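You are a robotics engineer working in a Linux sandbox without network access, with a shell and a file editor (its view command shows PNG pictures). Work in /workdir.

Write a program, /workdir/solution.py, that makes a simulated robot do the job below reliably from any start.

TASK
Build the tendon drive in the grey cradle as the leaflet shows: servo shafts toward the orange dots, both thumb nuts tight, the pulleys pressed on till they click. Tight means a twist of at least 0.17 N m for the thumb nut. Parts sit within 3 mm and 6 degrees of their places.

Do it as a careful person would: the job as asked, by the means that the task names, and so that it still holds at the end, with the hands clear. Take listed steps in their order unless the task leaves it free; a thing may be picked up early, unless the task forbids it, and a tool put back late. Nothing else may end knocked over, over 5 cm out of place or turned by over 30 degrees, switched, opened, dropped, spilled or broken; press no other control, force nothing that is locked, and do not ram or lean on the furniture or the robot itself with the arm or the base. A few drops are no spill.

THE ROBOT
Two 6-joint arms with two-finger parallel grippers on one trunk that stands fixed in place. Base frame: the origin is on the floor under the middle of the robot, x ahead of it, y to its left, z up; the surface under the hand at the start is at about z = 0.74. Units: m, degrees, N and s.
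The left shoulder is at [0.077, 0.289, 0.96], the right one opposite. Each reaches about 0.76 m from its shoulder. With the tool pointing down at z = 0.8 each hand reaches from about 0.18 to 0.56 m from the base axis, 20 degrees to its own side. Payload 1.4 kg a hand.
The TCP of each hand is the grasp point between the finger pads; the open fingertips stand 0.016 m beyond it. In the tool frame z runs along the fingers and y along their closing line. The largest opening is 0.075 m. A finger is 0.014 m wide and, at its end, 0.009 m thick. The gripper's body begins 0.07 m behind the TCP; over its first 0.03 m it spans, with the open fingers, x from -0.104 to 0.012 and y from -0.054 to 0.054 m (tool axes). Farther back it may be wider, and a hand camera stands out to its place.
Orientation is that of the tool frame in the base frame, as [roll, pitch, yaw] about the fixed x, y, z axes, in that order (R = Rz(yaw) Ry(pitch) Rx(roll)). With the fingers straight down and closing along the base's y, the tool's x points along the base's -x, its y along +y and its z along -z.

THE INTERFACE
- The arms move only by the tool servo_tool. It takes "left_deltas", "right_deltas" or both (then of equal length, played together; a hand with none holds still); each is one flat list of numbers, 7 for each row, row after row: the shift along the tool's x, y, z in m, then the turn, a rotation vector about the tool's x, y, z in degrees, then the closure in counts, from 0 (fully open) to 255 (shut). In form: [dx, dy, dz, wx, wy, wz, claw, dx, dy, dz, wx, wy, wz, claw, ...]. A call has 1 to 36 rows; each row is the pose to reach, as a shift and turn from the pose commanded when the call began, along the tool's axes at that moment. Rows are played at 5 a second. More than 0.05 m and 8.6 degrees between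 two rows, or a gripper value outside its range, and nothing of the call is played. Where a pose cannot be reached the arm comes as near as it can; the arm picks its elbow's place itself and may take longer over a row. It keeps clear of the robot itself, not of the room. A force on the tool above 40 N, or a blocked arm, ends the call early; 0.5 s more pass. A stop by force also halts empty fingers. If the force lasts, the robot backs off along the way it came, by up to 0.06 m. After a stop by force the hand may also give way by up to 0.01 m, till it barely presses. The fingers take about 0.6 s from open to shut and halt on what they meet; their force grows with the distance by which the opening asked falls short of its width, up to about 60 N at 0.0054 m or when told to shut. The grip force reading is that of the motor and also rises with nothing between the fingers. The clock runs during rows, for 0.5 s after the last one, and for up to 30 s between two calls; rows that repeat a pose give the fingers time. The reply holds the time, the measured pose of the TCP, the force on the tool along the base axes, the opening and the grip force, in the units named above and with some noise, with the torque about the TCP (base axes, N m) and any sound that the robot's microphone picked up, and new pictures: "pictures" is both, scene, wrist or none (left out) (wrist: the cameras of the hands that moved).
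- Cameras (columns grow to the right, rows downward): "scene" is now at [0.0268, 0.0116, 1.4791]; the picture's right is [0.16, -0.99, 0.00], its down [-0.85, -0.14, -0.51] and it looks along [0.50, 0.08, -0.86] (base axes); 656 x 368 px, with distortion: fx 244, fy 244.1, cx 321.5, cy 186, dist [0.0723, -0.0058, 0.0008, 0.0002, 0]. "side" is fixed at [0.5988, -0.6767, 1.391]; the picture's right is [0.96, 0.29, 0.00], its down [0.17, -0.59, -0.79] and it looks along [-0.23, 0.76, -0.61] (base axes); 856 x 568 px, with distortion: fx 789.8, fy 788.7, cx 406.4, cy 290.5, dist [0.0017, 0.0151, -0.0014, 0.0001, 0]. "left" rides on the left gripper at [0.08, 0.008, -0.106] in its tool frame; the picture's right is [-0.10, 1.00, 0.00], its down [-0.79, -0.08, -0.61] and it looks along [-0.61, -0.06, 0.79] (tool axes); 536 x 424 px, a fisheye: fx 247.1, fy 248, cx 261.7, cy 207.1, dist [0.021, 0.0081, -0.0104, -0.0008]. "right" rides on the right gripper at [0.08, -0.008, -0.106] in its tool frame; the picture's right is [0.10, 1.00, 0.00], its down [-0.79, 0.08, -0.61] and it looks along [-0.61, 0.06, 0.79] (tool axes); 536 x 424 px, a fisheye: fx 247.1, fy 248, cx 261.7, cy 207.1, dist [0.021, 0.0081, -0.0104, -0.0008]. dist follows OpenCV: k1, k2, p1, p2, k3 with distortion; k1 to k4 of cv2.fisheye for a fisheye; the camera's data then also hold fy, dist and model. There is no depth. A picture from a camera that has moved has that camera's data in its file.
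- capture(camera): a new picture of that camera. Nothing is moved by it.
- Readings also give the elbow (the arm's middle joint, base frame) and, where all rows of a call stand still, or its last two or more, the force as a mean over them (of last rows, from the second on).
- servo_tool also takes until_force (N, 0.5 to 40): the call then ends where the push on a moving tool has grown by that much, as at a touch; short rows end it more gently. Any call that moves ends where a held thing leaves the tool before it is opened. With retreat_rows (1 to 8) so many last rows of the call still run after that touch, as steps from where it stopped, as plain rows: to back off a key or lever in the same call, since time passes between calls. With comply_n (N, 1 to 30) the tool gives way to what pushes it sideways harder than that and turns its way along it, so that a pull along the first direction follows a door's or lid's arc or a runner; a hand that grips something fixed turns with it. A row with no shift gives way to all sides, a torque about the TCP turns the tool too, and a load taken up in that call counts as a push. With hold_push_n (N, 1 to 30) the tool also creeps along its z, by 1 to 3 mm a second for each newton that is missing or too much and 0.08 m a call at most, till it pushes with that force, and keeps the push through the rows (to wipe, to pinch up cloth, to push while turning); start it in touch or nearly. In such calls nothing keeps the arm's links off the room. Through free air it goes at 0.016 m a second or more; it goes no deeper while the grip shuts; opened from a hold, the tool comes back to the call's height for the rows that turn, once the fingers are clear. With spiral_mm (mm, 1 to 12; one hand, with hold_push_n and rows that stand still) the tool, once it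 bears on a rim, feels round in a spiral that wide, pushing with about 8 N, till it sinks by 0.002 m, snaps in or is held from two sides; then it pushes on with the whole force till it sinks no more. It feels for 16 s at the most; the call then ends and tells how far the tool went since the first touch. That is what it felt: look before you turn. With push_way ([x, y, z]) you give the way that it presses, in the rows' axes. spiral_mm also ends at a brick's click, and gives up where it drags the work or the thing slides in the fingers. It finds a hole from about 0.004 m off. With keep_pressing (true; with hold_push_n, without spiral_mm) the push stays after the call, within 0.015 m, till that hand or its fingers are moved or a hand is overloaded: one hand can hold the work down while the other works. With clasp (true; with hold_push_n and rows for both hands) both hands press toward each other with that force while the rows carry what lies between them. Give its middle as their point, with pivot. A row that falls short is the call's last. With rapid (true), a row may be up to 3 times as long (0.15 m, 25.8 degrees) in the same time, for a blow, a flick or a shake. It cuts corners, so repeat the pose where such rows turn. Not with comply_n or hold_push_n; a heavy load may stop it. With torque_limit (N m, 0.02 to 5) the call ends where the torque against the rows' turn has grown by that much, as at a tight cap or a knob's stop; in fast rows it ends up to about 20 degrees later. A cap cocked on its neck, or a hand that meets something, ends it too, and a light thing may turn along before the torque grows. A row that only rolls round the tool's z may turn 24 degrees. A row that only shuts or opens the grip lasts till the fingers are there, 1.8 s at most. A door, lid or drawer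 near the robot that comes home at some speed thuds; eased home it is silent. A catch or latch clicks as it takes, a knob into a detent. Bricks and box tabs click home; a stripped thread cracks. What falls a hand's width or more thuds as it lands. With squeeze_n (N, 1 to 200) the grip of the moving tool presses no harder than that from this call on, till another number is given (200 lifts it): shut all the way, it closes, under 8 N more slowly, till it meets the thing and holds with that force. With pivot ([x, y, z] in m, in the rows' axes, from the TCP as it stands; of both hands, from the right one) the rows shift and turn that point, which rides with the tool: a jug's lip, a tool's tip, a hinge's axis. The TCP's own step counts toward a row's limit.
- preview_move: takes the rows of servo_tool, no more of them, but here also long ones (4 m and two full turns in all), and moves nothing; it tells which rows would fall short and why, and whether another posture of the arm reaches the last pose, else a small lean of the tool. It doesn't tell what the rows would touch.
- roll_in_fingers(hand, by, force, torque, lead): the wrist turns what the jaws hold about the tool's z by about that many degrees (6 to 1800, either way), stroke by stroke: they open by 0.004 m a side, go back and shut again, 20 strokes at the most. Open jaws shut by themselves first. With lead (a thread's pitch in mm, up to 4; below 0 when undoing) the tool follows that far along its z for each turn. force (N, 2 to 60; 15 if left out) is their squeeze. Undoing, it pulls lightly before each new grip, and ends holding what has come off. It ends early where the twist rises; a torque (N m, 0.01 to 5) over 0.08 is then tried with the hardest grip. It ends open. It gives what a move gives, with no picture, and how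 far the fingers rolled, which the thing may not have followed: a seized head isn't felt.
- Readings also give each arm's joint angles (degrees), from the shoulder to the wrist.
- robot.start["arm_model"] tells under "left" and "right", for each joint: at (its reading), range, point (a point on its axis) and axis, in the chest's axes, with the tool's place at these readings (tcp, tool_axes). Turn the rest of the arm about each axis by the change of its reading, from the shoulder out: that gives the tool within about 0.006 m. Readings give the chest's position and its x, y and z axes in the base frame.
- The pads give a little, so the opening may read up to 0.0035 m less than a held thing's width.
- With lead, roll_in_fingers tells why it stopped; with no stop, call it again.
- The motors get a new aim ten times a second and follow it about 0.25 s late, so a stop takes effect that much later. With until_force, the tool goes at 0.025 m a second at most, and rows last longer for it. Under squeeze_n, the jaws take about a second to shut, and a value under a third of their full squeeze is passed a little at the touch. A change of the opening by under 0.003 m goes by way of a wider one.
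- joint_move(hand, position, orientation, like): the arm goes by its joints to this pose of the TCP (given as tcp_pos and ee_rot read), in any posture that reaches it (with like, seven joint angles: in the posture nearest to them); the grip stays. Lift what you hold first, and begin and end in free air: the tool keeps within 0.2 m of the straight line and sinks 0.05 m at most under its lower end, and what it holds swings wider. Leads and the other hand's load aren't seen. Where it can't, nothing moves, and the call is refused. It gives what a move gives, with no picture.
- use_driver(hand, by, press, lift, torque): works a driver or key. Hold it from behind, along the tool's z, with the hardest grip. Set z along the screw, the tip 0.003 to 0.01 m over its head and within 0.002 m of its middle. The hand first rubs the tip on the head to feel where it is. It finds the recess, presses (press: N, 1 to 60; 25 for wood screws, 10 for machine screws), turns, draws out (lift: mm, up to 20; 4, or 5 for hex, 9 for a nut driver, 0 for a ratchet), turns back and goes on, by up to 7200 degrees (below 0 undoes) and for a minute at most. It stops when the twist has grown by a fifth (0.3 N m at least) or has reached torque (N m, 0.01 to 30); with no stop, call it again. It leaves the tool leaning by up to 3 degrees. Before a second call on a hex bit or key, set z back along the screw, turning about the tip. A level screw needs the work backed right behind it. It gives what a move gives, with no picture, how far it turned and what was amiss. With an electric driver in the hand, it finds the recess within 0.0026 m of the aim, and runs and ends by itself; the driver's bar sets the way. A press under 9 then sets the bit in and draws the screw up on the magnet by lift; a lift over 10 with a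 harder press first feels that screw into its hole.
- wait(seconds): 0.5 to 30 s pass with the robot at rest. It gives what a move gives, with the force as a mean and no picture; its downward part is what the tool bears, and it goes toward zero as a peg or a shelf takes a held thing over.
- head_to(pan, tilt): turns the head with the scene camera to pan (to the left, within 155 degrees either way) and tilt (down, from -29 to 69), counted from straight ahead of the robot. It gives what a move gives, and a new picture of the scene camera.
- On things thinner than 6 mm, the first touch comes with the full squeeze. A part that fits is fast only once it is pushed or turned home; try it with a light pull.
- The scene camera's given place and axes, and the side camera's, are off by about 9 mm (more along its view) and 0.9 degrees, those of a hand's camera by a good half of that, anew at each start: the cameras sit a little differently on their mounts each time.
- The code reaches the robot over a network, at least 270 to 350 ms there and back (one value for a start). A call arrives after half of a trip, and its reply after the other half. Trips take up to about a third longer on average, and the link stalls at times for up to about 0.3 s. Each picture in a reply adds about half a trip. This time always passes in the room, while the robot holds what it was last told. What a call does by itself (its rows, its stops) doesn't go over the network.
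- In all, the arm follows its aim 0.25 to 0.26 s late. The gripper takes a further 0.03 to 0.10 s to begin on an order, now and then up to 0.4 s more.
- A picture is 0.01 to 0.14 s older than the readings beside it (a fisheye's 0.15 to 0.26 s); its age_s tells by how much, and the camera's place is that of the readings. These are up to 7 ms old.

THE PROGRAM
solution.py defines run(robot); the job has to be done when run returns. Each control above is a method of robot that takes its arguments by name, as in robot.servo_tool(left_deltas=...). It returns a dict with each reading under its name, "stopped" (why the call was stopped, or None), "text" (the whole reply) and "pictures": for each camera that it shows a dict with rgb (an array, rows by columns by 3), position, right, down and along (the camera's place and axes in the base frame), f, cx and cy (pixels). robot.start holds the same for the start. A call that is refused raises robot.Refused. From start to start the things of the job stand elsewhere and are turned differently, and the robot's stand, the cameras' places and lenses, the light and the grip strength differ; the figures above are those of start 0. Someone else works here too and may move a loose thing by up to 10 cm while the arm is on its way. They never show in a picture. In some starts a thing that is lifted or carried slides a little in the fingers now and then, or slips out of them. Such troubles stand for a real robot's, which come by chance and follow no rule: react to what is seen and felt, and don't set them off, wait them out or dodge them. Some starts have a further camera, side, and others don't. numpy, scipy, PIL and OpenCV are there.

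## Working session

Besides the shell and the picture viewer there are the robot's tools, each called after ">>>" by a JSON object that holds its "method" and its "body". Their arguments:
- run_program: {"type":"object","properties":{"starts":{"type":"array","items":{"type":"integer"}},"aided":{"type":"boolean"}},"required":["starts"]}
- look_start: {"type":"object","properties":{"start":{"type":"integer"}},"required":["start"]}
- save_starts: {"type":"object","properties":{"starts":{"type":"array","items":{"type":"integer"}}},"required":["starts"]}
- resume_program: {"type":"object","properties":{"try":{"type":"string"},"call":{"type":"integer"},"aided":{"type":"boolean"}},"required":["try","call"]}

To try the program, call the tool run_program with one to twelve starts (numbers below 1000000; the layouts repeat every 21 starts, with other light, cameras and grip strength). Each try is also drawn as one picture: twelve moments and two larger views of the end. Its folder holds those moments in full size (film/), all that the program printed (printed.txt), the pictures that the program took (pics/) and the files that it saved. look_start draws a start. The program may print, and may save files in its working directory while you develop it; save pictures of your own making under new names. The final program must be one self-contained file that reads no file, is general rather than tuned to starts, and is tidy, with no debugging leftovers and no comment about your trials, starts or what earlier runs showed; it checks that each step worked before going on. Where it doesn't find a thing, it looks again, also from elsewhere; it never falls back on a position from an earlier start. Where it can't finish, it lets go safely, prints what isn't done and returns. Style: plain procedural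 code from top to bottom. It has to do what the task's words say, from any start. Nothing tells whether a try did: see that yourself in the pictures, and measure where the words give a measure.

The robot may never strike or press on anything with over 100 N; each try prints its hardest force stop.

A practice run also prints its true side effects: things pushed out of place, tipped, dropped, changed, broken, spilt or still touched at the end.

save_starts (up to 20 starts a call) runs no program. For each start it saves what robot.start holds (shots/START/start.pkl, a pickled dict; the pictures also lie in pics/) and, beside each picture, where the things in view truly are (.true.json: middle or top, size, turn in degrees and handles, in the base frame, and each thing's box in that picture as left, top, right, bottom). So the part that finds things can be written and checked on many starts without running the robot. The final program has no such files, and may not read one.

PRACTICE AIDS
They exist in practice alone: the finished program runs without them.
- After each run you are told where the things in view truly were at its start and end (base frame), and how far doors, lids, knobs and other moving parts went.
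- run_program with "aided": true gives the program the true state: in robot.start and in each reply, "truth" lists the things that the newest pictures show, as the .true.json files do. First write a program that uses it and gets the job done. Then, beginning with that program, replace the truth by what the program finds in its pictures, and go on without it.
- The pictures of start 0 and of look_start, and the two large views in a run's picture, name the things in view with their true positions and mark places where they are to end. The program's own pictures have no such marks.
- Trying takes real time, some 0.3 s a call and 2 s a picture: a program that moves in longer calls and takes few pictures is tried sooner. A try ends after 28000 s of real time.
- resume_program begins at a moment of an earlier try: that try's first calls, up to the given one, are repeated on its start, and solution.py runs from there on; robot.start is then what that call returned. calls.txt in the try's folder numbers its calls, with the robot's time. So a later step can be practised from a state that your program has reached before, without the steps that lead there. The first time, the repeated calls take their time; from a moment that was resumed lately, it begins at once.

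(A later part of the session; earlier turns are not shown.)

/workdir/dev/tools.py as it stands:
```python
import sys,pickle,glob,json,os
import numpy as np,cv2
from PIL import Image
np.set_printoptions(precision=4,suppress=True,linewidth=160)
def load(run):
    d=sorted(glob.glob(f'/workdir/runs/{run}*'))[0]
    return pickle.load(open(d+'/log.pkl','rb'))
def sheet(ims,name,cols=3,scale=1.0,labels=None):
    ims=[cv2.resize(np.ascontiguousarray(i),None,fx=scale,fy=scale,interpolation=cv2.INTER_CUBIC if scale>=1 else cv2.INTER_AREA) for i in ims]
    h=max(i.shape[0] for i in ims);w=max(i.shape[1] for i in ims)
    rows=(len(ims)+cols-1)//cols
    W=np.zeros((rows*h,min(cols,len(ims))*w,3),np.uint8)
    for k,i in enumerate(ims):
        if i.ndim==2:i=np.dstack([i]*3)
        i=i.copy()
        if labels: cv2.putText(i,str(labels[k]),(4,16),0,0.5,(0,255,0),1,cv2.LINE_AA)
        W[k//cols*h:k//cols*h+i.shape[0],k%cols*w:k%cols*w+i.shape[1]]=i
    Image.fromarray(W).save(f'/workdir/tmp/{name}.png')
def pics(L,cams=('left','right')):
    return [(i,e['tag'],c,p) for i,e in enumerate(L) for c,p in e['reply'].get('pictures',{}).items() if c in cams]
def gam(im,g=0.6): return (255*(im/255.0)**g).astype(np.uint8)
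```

>>> {"method": "run_program", "body": {"starts": [87,95,104,105,109,110,114,115,118,120,121,124], "aided": true}}

```text
start 87: the program ran to its end; ended at 791 s after 238 calls; force stops 0; side effects: none; picture: runs/031_start87/film.png
truly, at the start (base frame, m): servo middle [0.388, -0.043, 0.765], turned 63.0 degrees; servo middle [0.469, 0.207, 0.765], turned 120.0 degrees; servo middle [0.393, 0.048, 0.765], turned 85.0 degrees; clamp plate middle [0.584, -0.053, 0.756], turned -103.0 degrees; thumb nut middle [0.676, -0.105, 0.746], turned -77.0 degrees; thumb nut middle [0.695, -0.004, 0.746], turned -34.0 degrees; tendon pulley middle [0.468, -0.169, 0.747], turned 13.0 degrees; tendon pulley middle [0.702, -0.167, 0.747], turned 69.0 degrees; tendon pulley middle [0.569, 0.125, 0.747], turned 1.0 degrees; plate rest middle [0.584, -0.053, 0.747], turned -103.0 degrees
truly, at the end (base frame, m): servo middle [0.486, -0.038, 0.771], turned -90.0 degrees; servo middle [0.486, 0.039, 0.771], turned -90.0 degrees; servo middle [0.486, 0.0, 0.771], turned 90.0 degrees; clamp plate middle [0.547, -0.013, 0.746], turned -88.0 degrees; thumb nut middle [0.679, -0.105, 0.746], turned -74.0 degrees; thumb nut middle [0.695, -0.004, 0.746], turned -34.0 degrees; tendon pulley middle [0.468, -0.169, 0.747], turned 13.0 degrees; tendon pulley middle [0.702, -0.167, 0.747], turned 69.0 degrees; tendon pulley middle [0.569, 0.125, 0.747], turned 1.0 degrees
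the right arm did not get there: stopped in row 8 (right hand): the held thing left the tool; the commanded pose is now the measured one
the plate has slipped out of the fingers
the plate is out of the hands' reach
the plate is out of the hands' reach
the plate is out of the hands' reach
the plate is out of the hands' reach
the plate is out of the hands' reach
the plate is out of the hands' reach
Not done: 1 x plate, 2 x nut, 3 x pulley
calls 238 sim 791.1 real 1202 cpu 331

start 95: the program ran to its end; ended at 1173 s after 571 calls; force stops 0; side effects: none; picture: runs/031_start95/film.png
truly, at the start (base frame, m): servo middle [0.763, 0.372, 0.765], turned -54.0 degrees; servo middle [0.458, 0.41, 0.765], turned 86.0 degrees; servo middle [0.665, 0.336, 0.765], turned -126.0 degrees; clamp plate middle [0.625, 0.127, 0.756], turned -83.0 degrees; thumb nut middle [0.406, 0.247, 0.746], turned -172.0 degrees; thumb nut middle [0.553, 0.113, 0.746], turned 86.0 degrees; tendon pulley middle [0.379, 0.115, 0.747], turned 112.0 degrees; tendon pulley middle [0.521, 0.302, 0.747], turned 124.0 degrees; tendon pulley middle [0.488, -0.048, 0.747], turned -75.0 degrees; folded orange t-shirt middle [0.516, -0.387, 0.792], turned -90.0 degrees; folded orange t-shirt middle [0.516, -0.392, 0.771], turned -89.0 degrees; folded orange t-shirt middle [0.516, -0.387, 0.75], turned -91.0 degrees; plate rest middle [0.625, 0.127, 0.747], turned -83.0 degrees
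truly, at the end (base frame, m): servo middle [0.486, 0.112, 0.771], turned -90.0 degrees; servo middle [0.486, 0.15, 0.771], turned 90.0 degrees; servo middle [0.486, 0.188, 0.771], turned -90.0 degrees; clamp plate middle [0.486, 0.15, 0.785], turned -90.0 degrees; thumb nut middle [0.486, 0.065, 0.794], turned 144.0 degrees; thumb nut middle [0.486, 0.235, 0.794], turned 163.0 degrees; tendon pulley middle [0.476, 0.15, 0.796], turned -77.0 degrees; tendon pulley middle [0.496, 0.188, 0.796], turned 115.0 degrees; tendon pulley middle [0.496, 0.112, 0.796], turned -104.0 degrees; folded orange t-shirt middle [0.516, -0.387, 0.792], turned -90.0 degrees
the part is out of this grasp's reach
The tendon drive is built.
calls 571 sim 1172.8 real 1606 cpu 156

start 104: the program ran to its end; ended at 1212 s after 600 calls; force stops 0; side effects: none; picture: runs/031_start104/film.png
truly, at the start (base frame, m): servo middle [0.595, 0.304, 0.765], turned -9.0 degrees; servo middle [0.443, 0.345, 0.765], turned 63.0 degrees; servo middle [0.478, 0.275, 0.765], turned 41.0 degrees; clamp plate middle [0.59, 0.105, 0.756], turned -77.0 degrees; thumb nut middle [0.61, -0.126, 0.746], turned -169.0 degrees; thumb nut middle [0.556, -0.155, 0.746], turned -131.0 degrees; tendon pulley middle [0.342, 0.045, 0.747], turned 35.0 degrees; tendon pulley middle [0.388, -0.051, 0.747], turned 15.0 degrees; tendon pulley middle [0.332, 0.187, 0.747], turned -92.0 degrees; folded orange t-shirt middle [0.466, -0.437, 0.792], turned -90.0 degrees; folded orange t-shirt middle [0.466, -0.442, 0.771], turned -89.0 degrees; folded orange t-shirt middle [0.466, -0.437, 0.75], turned -91.0 degrees; plate rest middle [0.59, 0.105, 0.747], turned -77.0 degrees
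truly, at the end (base frame, m): servo middle [0.436, 0.062, 0.771], turned -90.0 degrees; servo middle [0.436, 0.1, 0.771], turned 90.0 degrees; servo middle [0.436, 0.138, 0.771], turned -90.0 degrees; clamp plate middle [0.436, 0.1, 0.785], turned -90.0 degrees; thumb nut middle [0.436, 0.185, 0.794], turned 69.0 degrees; thumb nut middle [0.436, 0.015, 0.794], turned -37.0 degrees; tendon pulley middle [0.446, 0.138, 0.796], turned -12.0 degrees; tendon pulley middle [0.446, 0.062, 0.796], turned 57.0 degrees; tendon pulley middle [0.426, 0.1, 0.796], turned -122.0 degrees; folded orange t-shirt middle [0.466, -0.437, 0.792], turned -90.0 degrees; folded orange t-shirt middle [0.466, -0.442, 0.771], turned -89.0 degrees
the pulley is not where it was
The tendon drive is built.
calls 600 sim 1212.0 real 1724 cpu 167

start 105: the program ran to its end; ended at 1562 s after 675 calls; force stops 0; side effects: none; picture: runs/031_start105/film.png
truly, at the start (base frame, m): servo middle [0.375, 0.268, 0.765], turned 27.0 degrees; servo middle [0.517, -0.002, 0.765], turned -150.0 degrees; servo middle [0.344, -0.042, 0.765], turned -167.0 degrees; clamp plate middle [0.61, 0.054, 0.756], turned -95.0 degrees; thumb nut middle [0.417, -0.233, 0.746], turned -107.0 degrees; thumb nut middle [0.383, -0.167, 0.746], turned -78.0 degrees; tendon pulley middle [0.487, -0.118, 0.747], turned 179.0 degrees; tendon pulley middle [0.591, -0.109, 0.747], turned -72.0 degrees; tendon pulley middle [0.664, -0.085, 0.747], turned -58.0 degrees; plate rest middle [0.61, 0.054, 0.747], turned -95.0 degrees
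truly, at the end (base frame, m): servo middle [0.436, -0.038, 0.771], turned -90.0 degrees; servo middle [0.436, 0.038, 0.771], turned -90.0 degrees; servo middle [0.436, 0.0, 0.771], turned 90.0 degrees; clamp plate middle [0.436, 0.001, 0.785], turned -90.0 degrees; thumb nut middle [0.436, 0.085, 0.794], turned 16.0 degrees; thumb nut middle [0.436, -0.085, 0.794], turned -30.0 degrees; tendon pulley middle [0.446, -0.038, 0.796], turned 168.0 degrees; tendon pulley middle [0.446, 0.039, 0.796], turned -3.0 degrees; tendon pulley middle [0.426, 0.0, 0.796], turned -69.0 degrees
the plate is not where it was
the nut is not where it was
the nut is not where it was
the nut is not where it was
The tendon drive is built.
calls 675 sim 1562.3 real 2093 cpu 334

start 109: the program ran to its end; ended at 1716 s after 824 calls; force stops 0; side effects: none; picture: runs/031_start109/film.png
truly, at the start (base frame, m): servo middle [0.383, 0.057, 0.765], turned -29.0 degrees; servo middle [0.491, -0.126, 0.765], turned 156.0 degrees; servo middle [0.523, 0.291, 0.765], turned 151.0 degrees; clamp plate middle [0.671, 0.08, 0.756], turned -114.0 degrees; thumb nut middle [0.544, 0.186, 0.746], turned 51.0 degrees; thumb nut middle [0.699, -0.175, 0.746], turned -175.0 degrees; tendon pulley middle [0.592, -0.12, 0.747], turned -151.0 degrees; tendon pulley middle [0.715, -0.059, 0.747], turned 42.0 degrees; tendon pulley middle [0.424, -0.108, 0.747], turned 148.0 degrees; folded orange t-shirt middle [0.516, -0.487, 0.792], turned -90.0 degrees; folded orange t-shirt middle [0.516, -0.492, 0.771], turned -89.0 degrees; folded orange t-shirt middle [0.516, -0.487, 0.75], turned -91.0 degrees; plate rest middle [0.671, 0.08, 0.747], turned -114.0 degrees
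truly, at the end (base frame, m): servo middle [0.486, 0.012, 0.771], turned -90.0 degrees; servo middle [0.486, 0.088, 0.771], turned -90.0 degrees; servo middle [0.486, 0.05, 0.771], turned 90.0 degrees; clamp plate middle [0.486, 0.051, 0.785], turned -90.0 degrees; thumb nut middle [0.486, 0.135, 0.794], turned -68.0 degrees; thumb nut middle [0.486, -0.035, 0.794], turned -144.0 degrees; tendon pulley middle [0.496, 0.012, 0.796], turned -88.0 degrees; tendon pulley middle [0.496, 0.088, 0.796], turned 64.0 degrees; tendon pulley middle [0.476, 0.05, 0.796], turned 141.0 degrees
the left arm did not get there: stopped in row 5 (left hand): the held thing left the tool; the commanded pose is now the measured one
the right arm did not get there: stopped in row 5 (right hand): the held thing left the tool; the commanded pose is now the measured one
the plate has slipped out of the fingers
The tendon drive is built.
calls 824 sim 1716.2 real 2367 cpu 313

start 110: the program ran to its end; ended at 1100 s after 561 calls; force stops 0; side effects: none; picture: runs/031_start110/film.png
truly, at the start (base frame, m): servo middle [0.457, 0.302, 0.765], turned 28.0 degrees; servo middle [0.536, 0.241, 0.765], turned 73.0 degrees; servo middle [0.496, 0.152, 0.765], turned 101.0 degrees; clamp plate middle [0.576, -0.048, 0.756], turned -57.0 degrees; thumb nut middle [0.362, -0.017, 0.746], turned 147.0 degrees; thumb nut middle [0.382, -0.171, 0.746], turned -100.0 degrees; tendon pulley middle [0.336, 0.093, 0.747], turned 36.0 degrees; tendon pulley middle [0.514, -0.185, 0.747], turned 33.0 degrees; tendon pulley middle [0.605, -0.221, 0.747], turned 69.0 degrees; plate rest middle [0.576, -0.048, 0.747], turned -57.0 degrees
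truly, at the end (base frame, m): servo middle [0.436, -0.038, 0.771], turned -90.0 degrees; servo middle [0.436, 0.0, 0.771], turned 90.0 degrees; servo middle [0.436, 0.038, 0.771], turned -90.0 degrees; clamp plate middle [0.436, 0.001, 0.785], turned -90.0 degrees; thumb nut middle [0.436, 0.085, 0.794], turned -151.0 degrees; thumb nut middle [0.436, -0.085, 0.794], turned -46.0 degrees; tendon pulley middle [0.446, 0.038, 0.796], turned 18.0 degrees; tendon pulley middle [0.446, -0.038, 0.796], turned 46.0 degrees; tendon pulley middle [0.426, 0.0, 0.796], turned 141.0 degrees
The tendon drive is built.
calls 561 sim 1099.6 real 1510 cpu 135

start 114: the program ran to its end; ended at 1347 s after 637 calls; force stops 0; side effects: none; picture: runs/031_start114/film.png
truly, at the start (base frame, m): servo middle [0.686, 0.289, 0.765], turned 113.0 degrees; servo middle [0.435, 0.229, 0.765], turned -120.0 degrees; servo middle [0.443, 0.343, 0.765], turned -39.0 degrees; clamp plate middle [0.619, 0.15, 0.756], turned -93.0 degrees; thumb nut middle [0.442, -0.204, 0.746], turned -34.0 degrees; thumb nut middle [0.505, -0.099, 0.746], turned 146.0 degrees; tendon pulley middle [0.44, -0.149, 0.747], turned -59.0 degrees; tendon pulley middle [0.407, 0.098, 0.747], turned -95.0 degrees; tendon pulley middle [0.718, 0.069, 0.747], turned -173.0 degrees; plate rest middle [0.619, 0.15, 0.747], turned -93.0 degrees
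truly, at the end (base frame, m): servo middle [0.486, 0.05, 0.771], turned 90.0 degrees; servo middle [0.486, 0.088, 0.771], turned -90.0 degrees; servo middle [0.486, 0.012, 0.771], turned -90.0 degrees; clamp plate middle [0.486, 0.05, 0.785], turned -90.0 degrees; thumb nut middle [0.486, -0.035, 0.794], turned -102.0 degrees; thumb nut middle [0.486, 0.135, 0.794], turned -116.0 degrees; tendon pulley middle [0.496, 0.012, 0.796], turned -36.0 degrees; tendon pulley middle [0.476, 0.05, 0.796], turned -145.0 degrees; tendon pulley middle [0.496, 0.088, 0.796], turned -45.0 degrees
The tendon drive is built.
calls 637 sim 1346.6 real 1829 cpu 193

start 115: the program ran to its end; ended at 1309 s after 654 calls; force stops 0; side effects: none; picture: runs/031_start115/film.png
truly, at the start (base frame, m): servo middle [0.46, 0.329, 0.765], turned -139.0 degrees; servo middle [0.357, 0.152, 0.765], turned -27.0 degrees; servo middle [0.309, 0.193, 0.765], turned 177.0 degrees; clamp plate middle [0.548, 0.145, 0.756], turned -105.0 degrees; thumb nut middle [0.502, -0.007, 0.746], turned 112.0 degrees; thumb nut middle [0.385, -0.078, 0.746], turned -138.0 degrees; tendon pulley middle [0.406, -0.135, 0.747], turned 80.0 degrees; tendon pulley middle [0.374, 0.245, 0.747], turned -167.0 degrees; tendon pulley middle [0.342, 0.032, 0.747], turned 4.0 degrees; plate rest middle [0.548, 0.145, 0.747], turned -105.0 degrees; folded orange t-shirt middle [0.466, -0.387, 0.792], turned -90.0 degrees
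truly, at the end (base frame, m): servo middle [0.436, 0.112, 0.771], turned -90.0 degrees; servo middle [0.436, 0.188, 0.771], turned -90.0 degrees; servo middle [0.436, 0.15, 0.771], turned 90.0 degrees; clamp plate middle [0.436, 0.151, 0.785], turned -90.0 degrees; thumb nut middle [0.436, 0.235, 0.794], turned -150.0 degrees; thumb nut middle [0.436, 0.065, 0.794], turned -49.0 degrees; tendon pulley middle [0.446, 0.188, 0.796], turned 40.0 degrees; tendon pulley middle [0.446, 0.112, 0.796], turned 151.0 degrees; tendon pulley middle [0.426, 0.15, 0.796], turned -178.0 degrees; folded orange t-shirt middle [0.466, -0.387, 0.792], turned -90.0 degrees; folded orange t-shirt middle [0.466, -0.392, 0.771], turned -89.0 degrees; folded orange t-shirt middle [0.466, -0.387, 0.75], turned -91.0 degrees
the left arm did not get there: stopped in row 5 (left hand): the held thing left the tool; the commanded pose is now the measured one
the left arm did not get there: stopped in row 1 (left hand): the held thing left the tool; the commanded pose is now the measured one
the nut is not where it was
The tendon drive is built.
calls 654 sim 1308.6 real 1804 cpu 169

start 118: the program ran to its end; ended at 1416 s after 719 calls; force stops 0; side effects: none; picture: runs/031_start118/film.png
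truly, at the start (base frame, m): servo middle [0.572, 0.128, 0.765], turned 153.0 degrees; servo middle [0.492, 0.204, 0.765], turned -37.0 degrees; servo middle [0.29, 0.012, 0.765], turned 103.0 degrees; clamp plate middle [0.501, 0.052, 0.756], turned -88.0 degrees; thumb nut middle [0.286, -0.176, 0.746], turned -29.0 degrees; thumb nut middle [0.335, -0.148, 0.746], turned -166.0 degrees; tendon pulley middle [0.415, -0.208, 0.747], turned -69.0 degrees; tendon pulley middle [0.325, 0.179, 0.747], turned 150.0 degrees; tendon pulley middle [0.369, -0.099, 0.747], turned -3.0 degrees; plate rest middle [0.501, 0.052, 0.747], turned -88.0 degrees; folded orange t-shirt middle [0.416, -0.487, 0.792], turned -90.0 degrees; folded orange t-shirt middle [0.416, -0.492, 0.771], turned -89.0 degrees; folded orange t-shirt middle [0.416, -0.487, 0.75], turned -91.0 degrees
truly, at the end (base frame, m): servo middle [0.386, 0.05, 0.771], turned 90.0 degrees; servo middle [0.386, 0.088, 0.771], turned -90.0 degrees; servo middle [0.386, 0.012, 0.771], turned -90.0 degrees; clamp plate middle [0.386, 0.05, 0.785], turned -90.0 degrees; thumb nut middle [0.386, 0.135, 0.794], turned -58.0 degrees; thumb nut middle [0.386, -0.035, 0.794], turned 167.0 degrees; tendon pulley middle [0.396, 0.012, 0.796], turned 110.0 degrees; tendon pulley middle [0.396, 0.088, 0.796], turned -40.0 degrees; tendon pulley middle [0.376, 0.05, 0.796], turned 17.0 degrees; folded orange t-shirt middle [0.416, -0.487, 0.792], turned -90.0 degrees; folded orange t-shirt middle [0.416, -0.492, 0.771], turned -89.0 degrees
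the hand stopped short of the table
the hand stopped short of the table
the hand stopped short of the table
the hand stopped short of the table
the hand stopped short of the table
The tendon drive is built.
calls 719 sim 1415.7 real 1888 cpu 162

start 120: the program ran to its end; ended at 1081 s after 546 calls; force stops 0; side effects: none; picture: runs/031_start120/film.png
truly, at the start (base frame, m): servo middle [0.333, 0.161, 0.765], turned -169.0 degrees; servo middle [0.508, 0.256, 0.765], turned 58.0 degrees; servo middle [0.35, 0.312, 0.765], turned -156.0 degrees; clamp plate middle [0.575, 0.0, 0.756], turned -89.0 degrees; thumb nut middle [0.52, 0.153, 0.746], turned -7.0 degrees; thumb nut middle [0.441, 0.197, 0.746], turned 149.0 degrees; tendon pulley middle [0.364, -0.111, 0.747], turned -64.0 degrees; tendon pulley middle [0.402, -0.252, 0.747], turned -78.0 degrees; tendon pulley middle [0.48, -0.119, 0.747], turned -133.0 degrees; plate rest middle [0.575, 0.0, 0.747], turned -89.0 degrees
truly, at the end (base frame, m): servo middle [0.436, 0.088, 0.771], turned -90.0 degrees; servo middle [0.436, 0.05, 0.771], turned 90.0 degrees; servo middle [0.436, 0.012, 0.771], turned -90.0 degrees; clamp plate middle [0.436, 0.051, 0.785], turned -90.0 degrees; thumb nut middle [0.436, 0.135, 0.794], turned -95.0 degrees; thumb nut middle [0.436, -0.035, 0.794], turned 124.0 degrees; tendon pulley middle [0.446, 0.012, 0.796], turned 125.0 degrees; tendon pulley middle [0.426, 0.05, 0.796], turned -147.0 degrees; tendon pulley middle [0.446, 0.088, 0.796], turned -94.0 degrees; folded orange t-shirt middle [0.466, -0.487, 0.792], turned -90.0 degrees
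the left arm did not get there: stopped in row 5 (left hand): the held thing left the tool; the commanded pose is now the measured one
the pulley is not where it was
The tendon drive is built.
calls 546 sim 1081.2 real 1497 cpu 113

start 121: the program ran to its end; ended at 1264 s after 586 calls; force stops 0; side effects: none; picture: runs/031_start121/film.png
truly, at the start (base frame, m): servo middle [0.487, 0.162, 0.765], turned 69.0 degrees; servo middle [0.662, 0.173, 0.765], turned -173.0 degrees; servo middle [0.555, 0.226, 0.765], turned -12.0 degrees; clamp plate middle [0.621, -0.09, 0.756], turned -90.0 degrees; thumb nut middle [0.697, -0.007, 0.746], turned 20.0 degrees; thumb nut middle [0.405, -0.101, 0.746], turned 53.0 degrees; tendon pulley middle [0.516, -0.313, 0.747], turned -51.0 degrees; tendon pulley middle [0.395, -0.198, 0.747], turned 40.0 degrees; tendon pulley middle [0.387, 0.002, 0.747], turned 173.0 degrees; plate rest middle [0.621, -0.09, 0.747], turned -90.0 degrees
truly, at the end (base frame, m): servo middle [0.486, 0.0, 0.771], turned 90.0 degrees; servo middle [0.486, -0.038, 0.771], turned -90.0 degrees; servo middle [0.486, 0.038, 0.771], turned -90.0 degrees; clamp plate middle [0.486, 0.001, 0.785], turned -90.0 degrees; thumb nut middle [0.486, 0.085, 0.794], turned 120.0 degrees; thumb nut middle [0.486, -0.085, 0.794], turned 14.0 degrees; tendon pulley middle [0.496, 0.038, 0.796], turned 58.0 degrees; tendon pulley middle [0.496, -0.038, 0.796], turned 176.0 degrees; tendon pulley middle [0.476, 0.0, 0.796], turned -168.0 degrees
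the pulley is not where it was
The tendon drive is built.
calls 586 sim 1264.2 real 1725 cpu 183

start 124: the program ran to its end; ended at 1072 s after 564 calls; force stops 1, the hardest at 40 N; side effects: none; picture: runs/031_start124/film.png
truly, at the start (base frame, m): servo middle [0.507, 0.191, 0.765], turned 44.0 degrees; servo middle [0.338, 0.239, 0.765], turned -28.0 degrees; servo middle [0.484, 0.259, 0.765], turned -110.0 degrees; clamp plate middle [0.502, -0.072, 0.756], turned -88.0 degrees; thumb nut middle [0.336, -0.089, 0.746], turned 32.0 degrees; thumb nut middle [0.49, 0.111, 0.746], turned -60.0 degrees; tendon pulley middle [0.308, 0.169, 0.747], turned 9.0 degrees; tendon pulley middle [0.403, -0.145, 0.747], turned -13.0 degrees; tendon pulley middle [0.276, 0.044, 0.747], turned 111.0 degrees; plate rest middle [0.502, -0.072, 0.747], turned -88.0 degrees
truly, at the end (base frame, m): servo middle [0.386, 0.05, 0.771], turned 89.0 degrees; servo middle [0.386, 0.088, 0.771], turned -90.0 degrees; servo middle [0.386, 0.012, 0.771], turned -90.0 degrees; clamp plate middle [0.386, 0.051, 0.785], turned -90.0 degrees; thumb nut middle [0.386, 0.135, 0.794], turned -121.0 degrees; thumb nut middle [0.386, -0.035, 0.794], turned -33.0 degrees; tendon pulley middle [0.396, 0.088, 0.796], turned 7.0 degrees; tendon pulley middle [0.396, 0.013, 0.796], turned 146.0 degrees; tendon pulley middle [0.376, 0.05, 0.796], turned 99.0 degrees; folded orange t-shirt middle [0.416, -0.487, 0.792], turned -90.0 degrees; folded orange t-shirt middle [0.417, -0.492, 0.771], turned -89.0 degrees
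the left arm did not get there: stopped in row 2 (left hand): the force on the tool passed its limit at 40 N (the readings are from after the stop); the commanded pose is now the measured one
The tendon drive is built.
calls 564 sim 1071.4 real 1518 cpu 105
```

```bash
cd /workdir && echo 87; grep -n "MOVE\|SETBACK\|inspect\|lies\|survey" runs/031_start87/notes.txt | tail -32 | cut -c1-260; echo 124; grep -n -B14 -A8 "SETBACK" runs/031_start124/notes.txt | cut -c1-260
```

```text
87
137:201 545s   inspect 0.84 [ 9.9 -6.1  0.2] 0 (0, 0, 0)
138:201 545s MOVE plate [551. -12.] 3 left tilt -20/-40/r-8/s0 width 46.8 -> 0 [490.   2.] 1 cost inf
139:201 545s MOVE plate [541.  -6.] 3 left tilt -20/-40/r-8/s0 width 46.8 -> 0 [490.   2.] 1 cost inf
140:201 545s SETBACK the plate is out of the hands' reach
142:207 578s survey [('re', 589.0, -48.0, 0), ('pl', 541.0, -6.0, 0.84), ('pu', 476.0, -171.0, 0.81), ('pu', 717.0, -165.0, 0.75), ('pu', 574.0, 132.0, 0.72), ('nu', 703.0, 1.0, 1.0), ('nu', 688.0, -103.0, 1.0)]
143:207 578s MOVE plate [541.  -6.] 3 left tilt -20/-40/r-8/s0 width 46.8 -> 0 [490.   2.] 1 cost inf
144:209 596s     lies [0.85, 0.85, 0.85] False
145:209 596s   inspect 0.85 [ 9.6 -6.   0.1] 0 (0, 0, 0)
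146:209 596s MOVE plate [551. -12.] 3 left tilt -20/-40/r-8/s0 width 46.8 -> 0 [490.   2.] 1 cost inf
147:209 596s MOVE plate [541.  -6.] 3 left tilt -20/-40/r-8/s0 width 46.8 -> 0 [490.   2.] 1 cost inf
148:209 596s SETBACK the plate is out of the hands' reach
150:215 627s survey [('re', 589.0, -48.0, 0), ('pl', 541.0, -6.0, 0.85), ('pu', 476.0, -171.0, 0.8), ('pu', 574.0, 131.0, 0.8), ('pu', 717.0, -166.0, 0.75), ('nu', 703.0, 0.0, 1.0), ('nu', 689.0, -103.0, 0.99)]
151:215 627s MOVE plate [541.  -6.] 3 left tilt -20/-40/r-8/s0 width 46.8 -> 0 [490.   2.] 1 cost inf
152:217 647s     lies [0.85, 0.85, 0.85] False
153:217 647s   inspect 0.85 [ 9.9 -6.7  0.3] 0 (0, 0, 0)
154:217 647s MOVE plate [551. -13.] 3 left tilt -20/-40/r-8/s0 width 46.8 -> 0 [490.   2.] 1 cost inf
155:217 647s MOVE plate [541.  -6.] 3 left tilt -20/-40/r-8/s0 width 46.8 -> 0 [490.   2.] 1 cost inf
156:217 647s SETBACK the plate is out of the hands' reach
158:223 682s survey [('re', 589.0, -48.0, 0), ('pl', 541.0, -6.0, 0.85), ('pu', 476.0, -171.0, 0.81), ('pu', 573.0, 131.0, 0.8), ('pu', 718.0, -166.0, 0.75), ('nu', 689.0, -103.0, 1.0), ('nu', 703.0, 1.0, 0.98)]
159:223 682s MOVE plate [541.  -6.] 3 left tilt -20/-40/r-8/s0 width 46.8 -> 0 [490.   2.] 1 cost inf
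160:225 700s     lies [0.84, 0.85, 0.85] False
161:225 700s   inspect 0.84 [ 9.8 -5.9  0.2] 0 (0, 0, 0)
162:225 700s MOVE plate [551. -12.] 3 left tilt -20/-40/r-8/s0 width 46.8 -> 0 [490.   2.] 1 cost inf
163:225 700s MOVE plate [541.  -6.] 3 left tilt -20/-40/r-8/s0 width 46.8 -> 0 [490.   2.] 1 cost inf
164:225 700s SETBACK the plate is out of the hands' reach
166:231 736s survey [('re', 589.0, -48.0, 0), ('pl', 541.0, -6.0, 0.84), ('pu', 476.0, -171.0, 0.81), ('pu', 573.0, 132.0, 0.8), ('pu', 718.0, -166.0, 0.75), ('nu', 688.0, -103.0, 1.0), ('nu', 703.0, 1.0, 0.98)]
167:231 736s MOVE plate [541.  -6.] 3 left tilt -20/-40/r-8/s0 width 46.8 -> 0 [490.   2.] 1 cost inf
168:233 757s     lies [0.84, 0.85, 0.85] False
169:233 757s   inspect 0.84 [ 9.8 -5.9 -0.2] 0 (0, 0, 0)
170:233 757s MOVE plate [551. -12.] 3 left tilt -20/-40/r-8/s0 width 46.8 -> 0 [490.   2.] 1 cost inf
171:233 757s MOVE plate [541.  -6.] 3 left tilt -20/-40/r-8/s0 width 46.8 -> 0 [490.   2.] 1 cost inf
172:233 757s SETBACK the plate is out of the hands' reach
124
178-367 711s     stroke 210 209 False 0.04 23.6 [-0.4 -1.2 13.4]
179-374 723s     stroke 210 209 False 0.14 23.6 [-0.6 -1.5 14.3]
180-381 736s     stroke 210 209 False 0.03 23.3 [-0.2 -1.8 14.3]
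181-388 748s     stroke 210 209 False 0.11 23.5 [ 0.1 -0.7 14.4]
182-395 760s     stroke 210 209 False 0.14 23.3 [-0.8 -2.6 14.6]
183-402 773s     stroke 210 208 False 0.12 23.4 [-0.1 -1.  13.6]
184-409 785s     stroke 210 209 False 0.08 23.3 [-0.2 -1.9 15. ]
185-416 798s     stroke 210 208 False 0.22 23.8 [ 0.4 -0.8 14.7]
186-422 807s     SHORT 1.3 121.3 ['stopped in row 3 (left hand): the torque grew by the amount asked; the commanded pose is now the measured one']
187-422 807s     stroke 210 208 True -0.14 24.1 [-1.1 -1.4 14.5]
188-425 811s     settled 1 [-0.  -0.6  0.6] 0.17
189-439 831s     twists [0.22, 0.26, 0.25, 0.18, 0.17, 0.23, 0.26, 0.32, 0.3, 0.32, 0.32, 0.35] 23.6 23.1 [-0.5 -0.5 11.2] -99
190-444 837s     settled 3 [ 0.3  0.7 -0.1] 0.49
191-445 838s     SHORT 2.0 0.1 ['stops so far: 1, the hardest at 40 N', 'stopped in row 2 (left hand): the force on the tool passed its limit at 40 N (the readings are from after the stop); the commanded pose is now the measured one']
192:445 838s SETBACK the left arm did not get there: stopped in row 2 (left hand): the force on the tool passed its limit at 40 N (the readings are from after the stop); the commanded pose is now the measured one
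193-451 850s CHECKPOINT nut
194-454 857s     work 0.84 [ 2.3 -0.   1.8] [-0.1 -0.   0.2]
195-454 857s   check [0.95, 0.71, 0.49] [-0.2  0.2  0.1] [-0.2 -1.1 -0. ] ERR [-1.  0. -0.] true [ 1.  85.  47.5] tilt 0
196-459 865s     SHORT 0.7 118.7 ['stops so far: 1, the hardest at 40 N', 'stopped in row 2 (left hand): the torque grew by the amount asked; the commanded pose is now the measured one']
197-459 865s     stroke 210 -1 True -0.11 23.9 [-1.  -0.8 14.2]
198-462 869s     settled 1 [0.2 0.4 0.4] 0.25
199-469 878s     twists [0.33, 0.32, 0.31, 0.37, 0.39] 23.1 23.2 [-0.4  0.7 11.2] -121
200-472 883s     work 0.89 [ 0.6  0.  -0.3] [ 0. -0. -0.]
```

```bash
cd /workdir && echo 118; grep -n -B6 "SETBACK" runs/031_start118/notes.txt | cut -c1-220; grep -n "table" runs/031_start118/notes.txt
```

```text
118
179-352 700s     lies [0.86] -0.01
180-352 700s   inspect 0.86 [13.4 -7.5 -0. ] 0 (0, 0, 0)
181-352 700s MOVE nut [ 290. -191.] 0 left tilt 20 width 24.4 -> 1 [379. 128.] 90 cost 5.6
182-354 707s   sight 0.56 [-6.3 -4.4  0. ] ERR [  4.8 -12.4   0.5] true [ -99.  -226.    -0.5] tilt 0
183-356 711s     settled 2 [-1.2 -0.8 -0.1] 0.26
184-358 715s     table 7.7 [-1.6, 1.6, 6.9]
185:358 715s SETBACK the hand stopped short of the table
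--
189-368 738s     lies [0.88] -0.01
190-368 738s   inspect 0.88 [13.5 -7.7 -0. ] 0 (0, 0, 0)
191-368 738s MOVE nut [ 290. -191.] 0 left tilt 20 width 24.4 -> 1 [379. 128.] 90 cost 5.6
192-370 746s   sight 0.58 [-8.7 -4.4  0. ] ERR [  2.4 -12.6   0.5] true [ -99.  -226.    -0.5] tilt 0
193-374 751s     settled 4 [-2.   1.9 -2.5] 0.33
194-376 755s     table 7.6 [-0.3, 2.2, 6.7]
195:376 755s SETBACK the hand stopped short of the table
--
199-386 779s     lies [0.88] -0.01
200-386 779s   inspect 0.88 [13.3 -7.7 -0. ] 0 (0, 0, 0)
201-386 779s MOVE nut [ 290. -191.] 0 left tilt 25 width 24.4 -> 1 [379. 128.] 80 cost 6.5
202-389 788s   sight 0.58 [-11.1  -3.9   0. ] ERR [ -0.  -12.1   0.5] true [ -99.  -226.    -0.5] tilt 0
203-390 790s     settled 1 [ 0.4 -0.1 -1.9] 0.24
204-392 794s     table 8.2 [3.6, -6.9, 5.1]
205:392 794s SETBACK the hand stopped short of the table
--
209-402 818s     lies [0.85] -0.01
210-402 818s   inspect 0.85 [13.3 -7.4 -0. ] 0 (0, 0, 0)
211-402 818s MOVE nut [ 290. -191.] 0 left tilt -0 width 24.4 -> 1 [379. 128.] 100 cost 6.7
212-404 824s   sight 0.76 [-6.2  4.6 -0. ] ERR [ 4.9 -3.4  0.5] true [ -99.  -226.    -0.5] tilt 0
213-405 826s     settled 1 [ 0.2 -0.6  0.1] 0.19
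214-407 830s     table 7.0 [0.8, -0.9, 7.3]
215:407 830s SETBACK the hand stopped short of the table
--
222-423 870s     lies [0.74] -0.02
223-423 870s   inspect 0.74 [-18.8   5.8   0. ] 0 (0, 0, 0)
224-423 870s MOVE nut [ 272. -185.] 0 left tilt -0 width 24.4 -> 1 [379. 128.] 100 cost 7.8
225-429 886s   sight 0.8 [12.8 -2.1 -0. ] ERR [ 5.5 -4.1  0.5] true [ -99.  -226.    -0.5] tilt 0
226-431 889s     settled 2 [-0.6 -0.7 -0.4] 0.12
227-433 893s     table 7.4 [1.1, -1.1, 6.3]
228:433 893s SETBACK the hand stopped short of the table
143:203 456s     table 0.5 [-1.6, -0.5, 3.8]
184:358 715s     table 7.7 [-1.6, 1.6, 6.9]
185:358 715s SETBACK the hand stopped short of the table
194:376 755s     table 7.6 [-0.3, 2.2, 6.7]
195:376 755s SETBACK the hand stopped short of the table
204:392 794s     table 8.2 [3.6, -6.9, 5.1]
205:392 794s SETBACK the hand stopped short of the table
214:407 830s     table 7.0 [0.8, -0.9, 7.3]
215:407 830s SETBACK the hand stopped short of the table
227:433 893s     table 7.4 [1.1, -1.1, 6.3]
228:433 893s SETBACK the hand stopped short of the table
237:448 927s     table -0.4 [-0.8, -0.7, 3.2]
296:623 1226s     table -0.2 [-0.1, -0.3, 3.3]
319:661 1305s     table -1.5 [-0.6, 0.0, 4.0]
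342:695 1374s     table -0.1 [0.5, 0.3, 3.5]
```

```bash
cd /workdir && grep -n "MOVE\|SETBACK\|inspect\|lies\|survey\|gripped\|SHORT" runs/031_start87/notes.txt | sed -n 14,48p | cut -c1-230; ls runs/031_start87/*.jpg | tail -22; cat dev/sv.py
```

```text
51:81 206s MOVE servo [416. 136.] 60 left tilt 10 width 19.6 -> 2 [489.  40.] 1 cost 6.5
52:83 216s     lies [0.67, 0.35, 0.26, 0.2, 0.26, 0.42] False
53:83 216s   inspect 0.67 [-2.9 -0.2  0. ] 0 (0, 0, 0)
54:83 216s MOVE servo [413. 136.] 60 left tilt 10 width 19.6 -> 2 [489.  40.] 1 cost 6.5
59:90 234s   gripped 19.3 19.6 29.5 [1.2 0.4 0.1]
72:109 269s survey [('pl', 592.0, -51.0, 0.99), ('re', 592.0, -51.0, 0), ('se', 390.0, -43.0, 0.9), ('pu', 476.0, -171.0, 0.8), ('pu', 573.0, 132.0, 0.8), ('pu', 717.0, -166.0, 0.75), ('nu', 703.0, 1.0, 0.98), ('nu', 685.0, -103.0
73:109 269s MOVE servo [390. -43.] 155 right tilt 0 width 19.6 -> None [ 480. -248.] 90 cost 13.2
74:111 282s     lies [0.72] False
75:111 282s   inspect 0.72 [-0.3  1.5 -0. ] 0 (0, 0, 0)
76:111 282s MOVE servo [390. -41.] 154 right tilt -0 width 19.6 -> None [ 480. -248.] 90 cost 13.2
81:121 299s   gripped 19.2 19.6 29.1 [ 0.7 -1.   1.6]
86:134 325s survey [('pl', 592.0, -51.0, 0.99), ('re', 592.0, -51.0, 0), ('se', 480.0, -248.0, 0), ('pu', 476.0, -171.0, 0.82), ('pu', 573.0, 131.0, 0.8), ('pu', 717.0, -166.0, 0.75), ('nu', 685.0, -103.0, 1.0), ('nu', 703.0, 0.0,
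87:134 325s MOVE servo [ 480. -248.] 90 right tilt 10 width 19.6 -> 0 [490. -36.] 1 cost 6.8
88:136 335s     lies [0.7, 0.33, 0.45, 0.2, 0.15, 0.42] False
89:136 335s   inspect 0.7 [-3.1 -3.4  0. ] 1 (0, 0, 0)
90:136 335s MOVE servo [ 477. -251.] 89 right tilt 10 width 19.6 -> 0 [490. -36.] 1 cost 6.8
95:145 355s   gripped 18.8 19.6 28.8 [-0.2 -0.9 -0.2]
108:165 394s survey [('pl', 592.0, -51.0, 0.99), ('re', 592.0, -51.0, 0), ('pu', 476.0, -171.0, 0.82), ('pu', 573.0, 131.0, 0.8), ('pu', 717.0, -166.0, 0.75), ('nu', 685.0, -103.0, 1.0), ('nu', 703.0, 0.0, 1.0)]
109:165 394s MOVE plate [592. -51.] -12 right tilt 40/-20/r-0/s0 width 46.8 -> 0 [490.   2.] 1 cost 8.3
110:167 404s     lies [0.98] False
111:167 404s   inspect 0.98 [-2.6  2.7 -0. ] 0 (0, 0, 0)
112:167 404s MOVE plate [589. -48.] -12 right tilt 40/-20/r0/s0 width 46.8 -> 0 [490.   2.] 1 cost 8.3
117:178 421s   gripped 45.2 46.8 29.5 [-0.4 -1.3 -1.8]
119:180 426s     SHORT 3.2 0.5 ['stopped in row 8 (right hand): the held thing left the tool; the commanded pose is now the measured one']
120:180 426s SETBACK the right arm did not get there: stopped in row 8 (right hand): the held thing left the tool; the commanded pose is now the measured one
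121:181 427s SETBACK the plate has slipped out of the fingers
123:187 438s survey [('re', 589.0, -48.0, 0), ('pl', 544.0, -11.0, 0.94), ('pu', 476.0, -171.0, 0.81), ('pu', 574.0, 132.0, 0.8), ('pu', 717.0, -166.0, 0.75), ('nu', 703.0, 0.0, 1.0), ('nu', 688.0, -103.0, 1.0)]
124:187 438s MOVE plate [544. -11.] 2 right tilt 30/-84/r0/s0 width 46.8 -> None [384. 168.] 0 cost 21.1
125:189 459s     lies [0.42, 0.97, 0.97] False
126:189 459s   inspect 0.97 [  6.5   2.5 -12.4] 8 (0, 0, 0)
127:189 459s MOVE plate [550.  -8.] 3 left tilt -20/-40/r-8/s0 width 46.8 -> 0 [490.   2.] 1 cost inf
128:193 486s     lies [0.85, 0.86, 0.86] False
129:193 486s   inspect 0.85 [ 0.2 -4.5  0.7] 0 (0, 0, 0)
130:193 486s MOVE plate [551. -13.] 3 left tilt -20/-40/r-8/s0 width 46.8 -> 0 [490.   2.] 1 cost inf
131:193 486s MOVE plate [541.  -6.] 3 left tilt -20/-40/r-8/s0 width 46.8 -> 0 [490.   2.] 1 cost inf
runs/031_start87/v169_above.jpg
runs/031_start87/v174_close.jpg
runs/031_start87/v184_setback.jpg
runs/031_start87/v187_survey.jpg
runs/031_start87/v189_inspect.jpg
runs/031_start87/v193_inspect.jpg
runs/031_start87/v196_setback.jpg
runs/031_start87/v199_survey.jpg
runs/031_start87/v201_inspect.jpg
runs/031_start87/v204_setback.jpg
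runs/031_start87/v207_survey.jpg
runs/031_start87/v209_inspect.jpg
runs/031_start87/v212_setback.jpg
runs/031_start87/v215_survey.jpg
runs/031_start87/v217_inspect.jpg
runs/031_start87/v220_setback.jpg
runs/031_start87/v223_survey.jpg
runs/031_start87/v225_inspect.jpg
runs/031_start87/v228_setback.jpg
runs/031_start87/v231_survey.jpg
runs/031_start87/v233_inspect.jpg
runs/031_start87/v236_setback.jpg
import sys;sys.path.insert(0,'/workdir/dev')
from tools import *
os.system("rm -f /workdir/tmp/a.png")
# sv.py run crop(x,y,w,h or -) scale cols names...
run,crop,scale,cols=sys.argv[1:5];ims=[];lab=[]
for n in sys.argv[5:]:
    r=run
    if ':' in n: r,n=n.split(':')
    f=sorted(glob.glob(f'/workdir/runs/{r}/v{n}*.jpg')+glob.glob(f'/workdir/runs/{r}/{n}*.png'))[0];im=np.array(Image.open(f).convert('RGB'))
    if crop!='-': x,y,w,h=map(int,crop.split(','));im=im[y:y+h,x:x+w]
    ims.append(im);lab.append(os.path.basename(f))
sheet(ims,'a',int(cols),float(scale),lab)
```

```bash
cd /workdir && python3 dev/sv.py 031_start87 - 0.75 2 184 189 193 201
```

```text
(no output)
```

View /workdir/tmp/a.png

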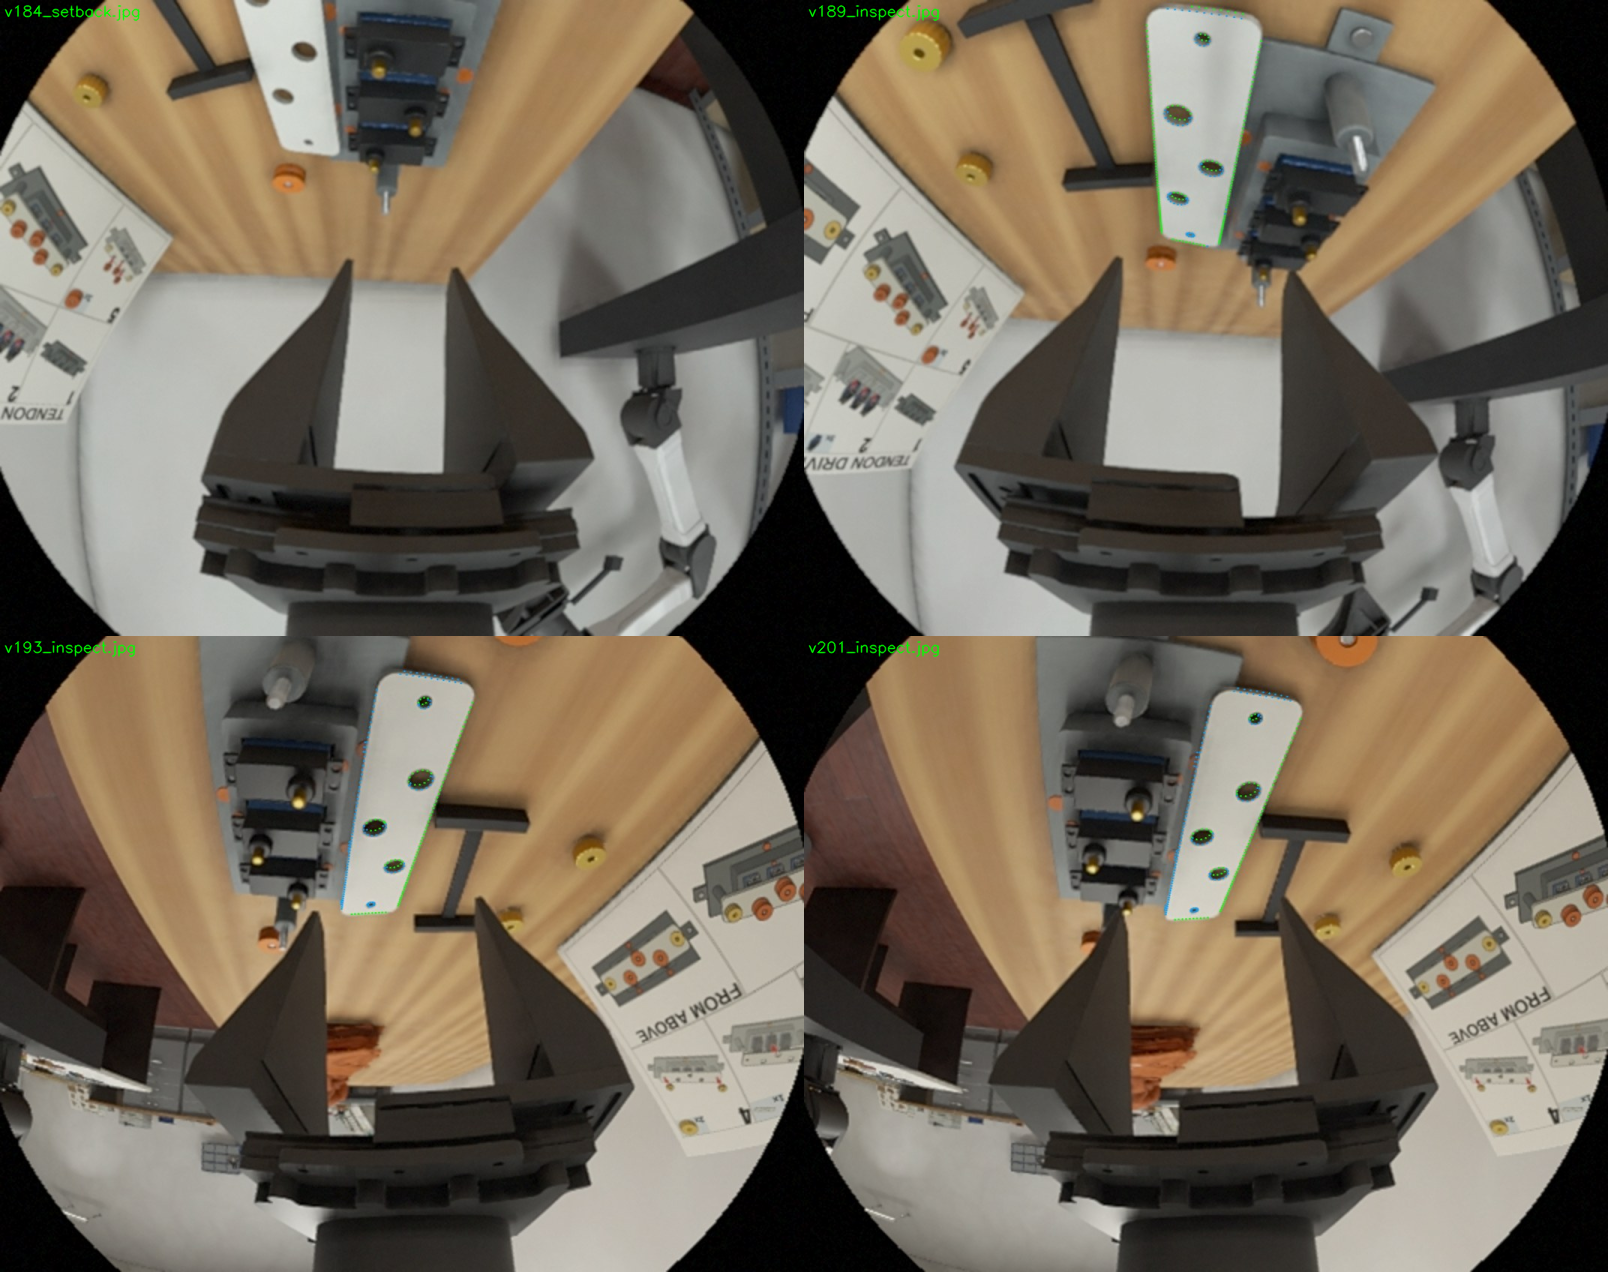

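```bash
cd /workdir && cat tmp/t57.py; python3 tmp/t57.py | cut -c1-250
```

```text
import sys;sys.path.insert(0,'/workdir/dev')
from lib import *
import re
for f in sorted(glob.glob('/workdir/runs/0[123]*/notes.txt')):
    run=f.split('/')[3]
    if run[:3] in('025','027','029'): continue
    txt=open(f).read()
    if 'left the tool' not in txt and 'slipped' not in txt: continue
    if not os.path.exists(f.replace('notes.txt','log.pkl')): print(run,'nolog');continue
    C=calls(run);L=txt.split('\n');kind=None;g=None
    for l in L:
        m=re.search(r'MOVE (\w+)\S* \[(.*?)\] \S+ (\w+) tilt (\S+)',l)
        if m: kind,at,hand,tilt=m.groups()
        if ' gripped ' in l: g=int(l.split()[0])
        if 'SETBACK' in l and ('left the tool' in l or 'slipped' in l) and g:
            n=int(l.split()[0]);r=C[n]['reply'];p0=np.array(C[g]['reply'][hand+'_tcp_pos']);p=np.array(r[hand+'_tcp_pos'])
            tr=[]
            for k in range(n+1,n+14):
                for t in C.get(k,{'reply':{}})['reply'].get('truth',[]):
                    if kind in t['name'] and 'rest' not in t['name']: tr.append((mm(np.linalg.norm(t['centre'][:2]-p[:2]),0),mm(t['centre'],0),t['tilt']))
            cp=CP[int(run.split('start')[1])%21]
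            print(run,kind,'tilt',tilt,'dt %.1f'%(r['time_s']-C[g]['reply']['time_s']),'moved',mm(p-p0,0),'to cradle',mm(p[:2]-cp,0),min(tr) if tr else None);g=None
019_start10 servo tilt 0 dt 2.6 moved [2.0, 0.0, 54.0] to cradle [25.0, 180.0] (48.0, [436.0, 371.0, 766.0], 75)
022_start15 nut tilt 10 dt 4.1 moved [-21.0, -67.0, 79.0] to cradle [60.0, 37.0] (26.0, [504.0, 112.0, 746.0], 0)
022_start7 nut tilt 0 dt 3.0 moved [-1.0, 1.0, 51.0] to cradle [-106.0, 218.0] (34.0, [311.0, 190.0, 746.0], 0)
024_start35 servo tilt 10 dt 2.3 moved [-0.0, 0.0, 50.0] to cradle [-62.0, -125.0] (11.0, [435.0, -124.0, 765.0], 0)
024_start35 servo tilt 5 dt 2.2 moved [-1.0, -1.0, 53.0] to cradle [-119.0, -20.0] (12.0, [369.0, -32.0, 765.0], 0)
024_start35 servo tilt -0 dt 4.3 moved [-24.0, 4.0, 82.0] to cradle [-36.0, 201.0] (111.0, [544.0, 142.0, 750.0], 90)
026_start51 plate tilt 10/-20/r0/s0 dt 2.6 moved [-1.0, 1.0, 53.0] to cradle [-9.0, 282.0] (11.0, [479.0, 343.0, 743.0], 0)
026_start51 plate tilt -10/0/r0/s0 dt 2.5 moved [-2.0, 2.0, 51.0] to cradle [-10.0, 294.0] (4.0, [480.0, 342.0, 743.0], 0)
026_start56 nut tilt 30 dt 308.9 moved [-87.0, 326.0, 68.0] to cradle [2.0, 104.0] (19.0, [486.0, 85.0, 794.0], 0)
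028_start66 nolog
030_start85 servo tilt 25 dt 2.2 moved [-1.0, 0.0, 49.0] to cradle [119.0, 172.0] (5.0, [600.0, 224.0, 765.0], 0)
030_start87 plate tilt 40/-20/r0/s0 dt 4.3 moved [-87.0, 46.0, 74.0] to cradle [3.0, -34.0] (55.0, [543.0, -22.0, 753.0], 11)
031_start109 servo tilt 5 dt 2.5 moved [-1.0, 2.0, 53.0] to cradle [-109.0, -2.0] (49.0, [365.0, 1.0, 750.0], 90)
031_start109 plate tilt 50/-84/r-4/s0 dt 2.4 moved [-1.0, 1.0, 53.0] to cradle [145.0, -56.0] (90.0, [666.0, 77.0, 756.0], 0)
031_start115 servo tilt -0 dt 2.7 moved [0.0, 1.0, 50.0] to cradle [20.0, 179.0] (53.0, [407.0, 350.0, 750.0], 90)
031_start115 servo tilt -0 dt 3.0 moved [-0.0, 0.0, 53.0] to cradle [-76.0, 4.0] (28.0, [350.0, 128.0, 765.0], 0)
031_start120 nut tilt 10 dt 2.4 moved [-0.0, 0.0, 53.0] to cradle [8.0, 149.0] (17.0, [428.0, 193.0, 746.0], 0)
031_start87 plate tilt 40/-20/r0/s0 dt 4.9 moved [-94.0, 50.0, 70.0] to cradle [-4.0, -32.0] (68.0, [547.0, -13.0, 746.0], 9)
```

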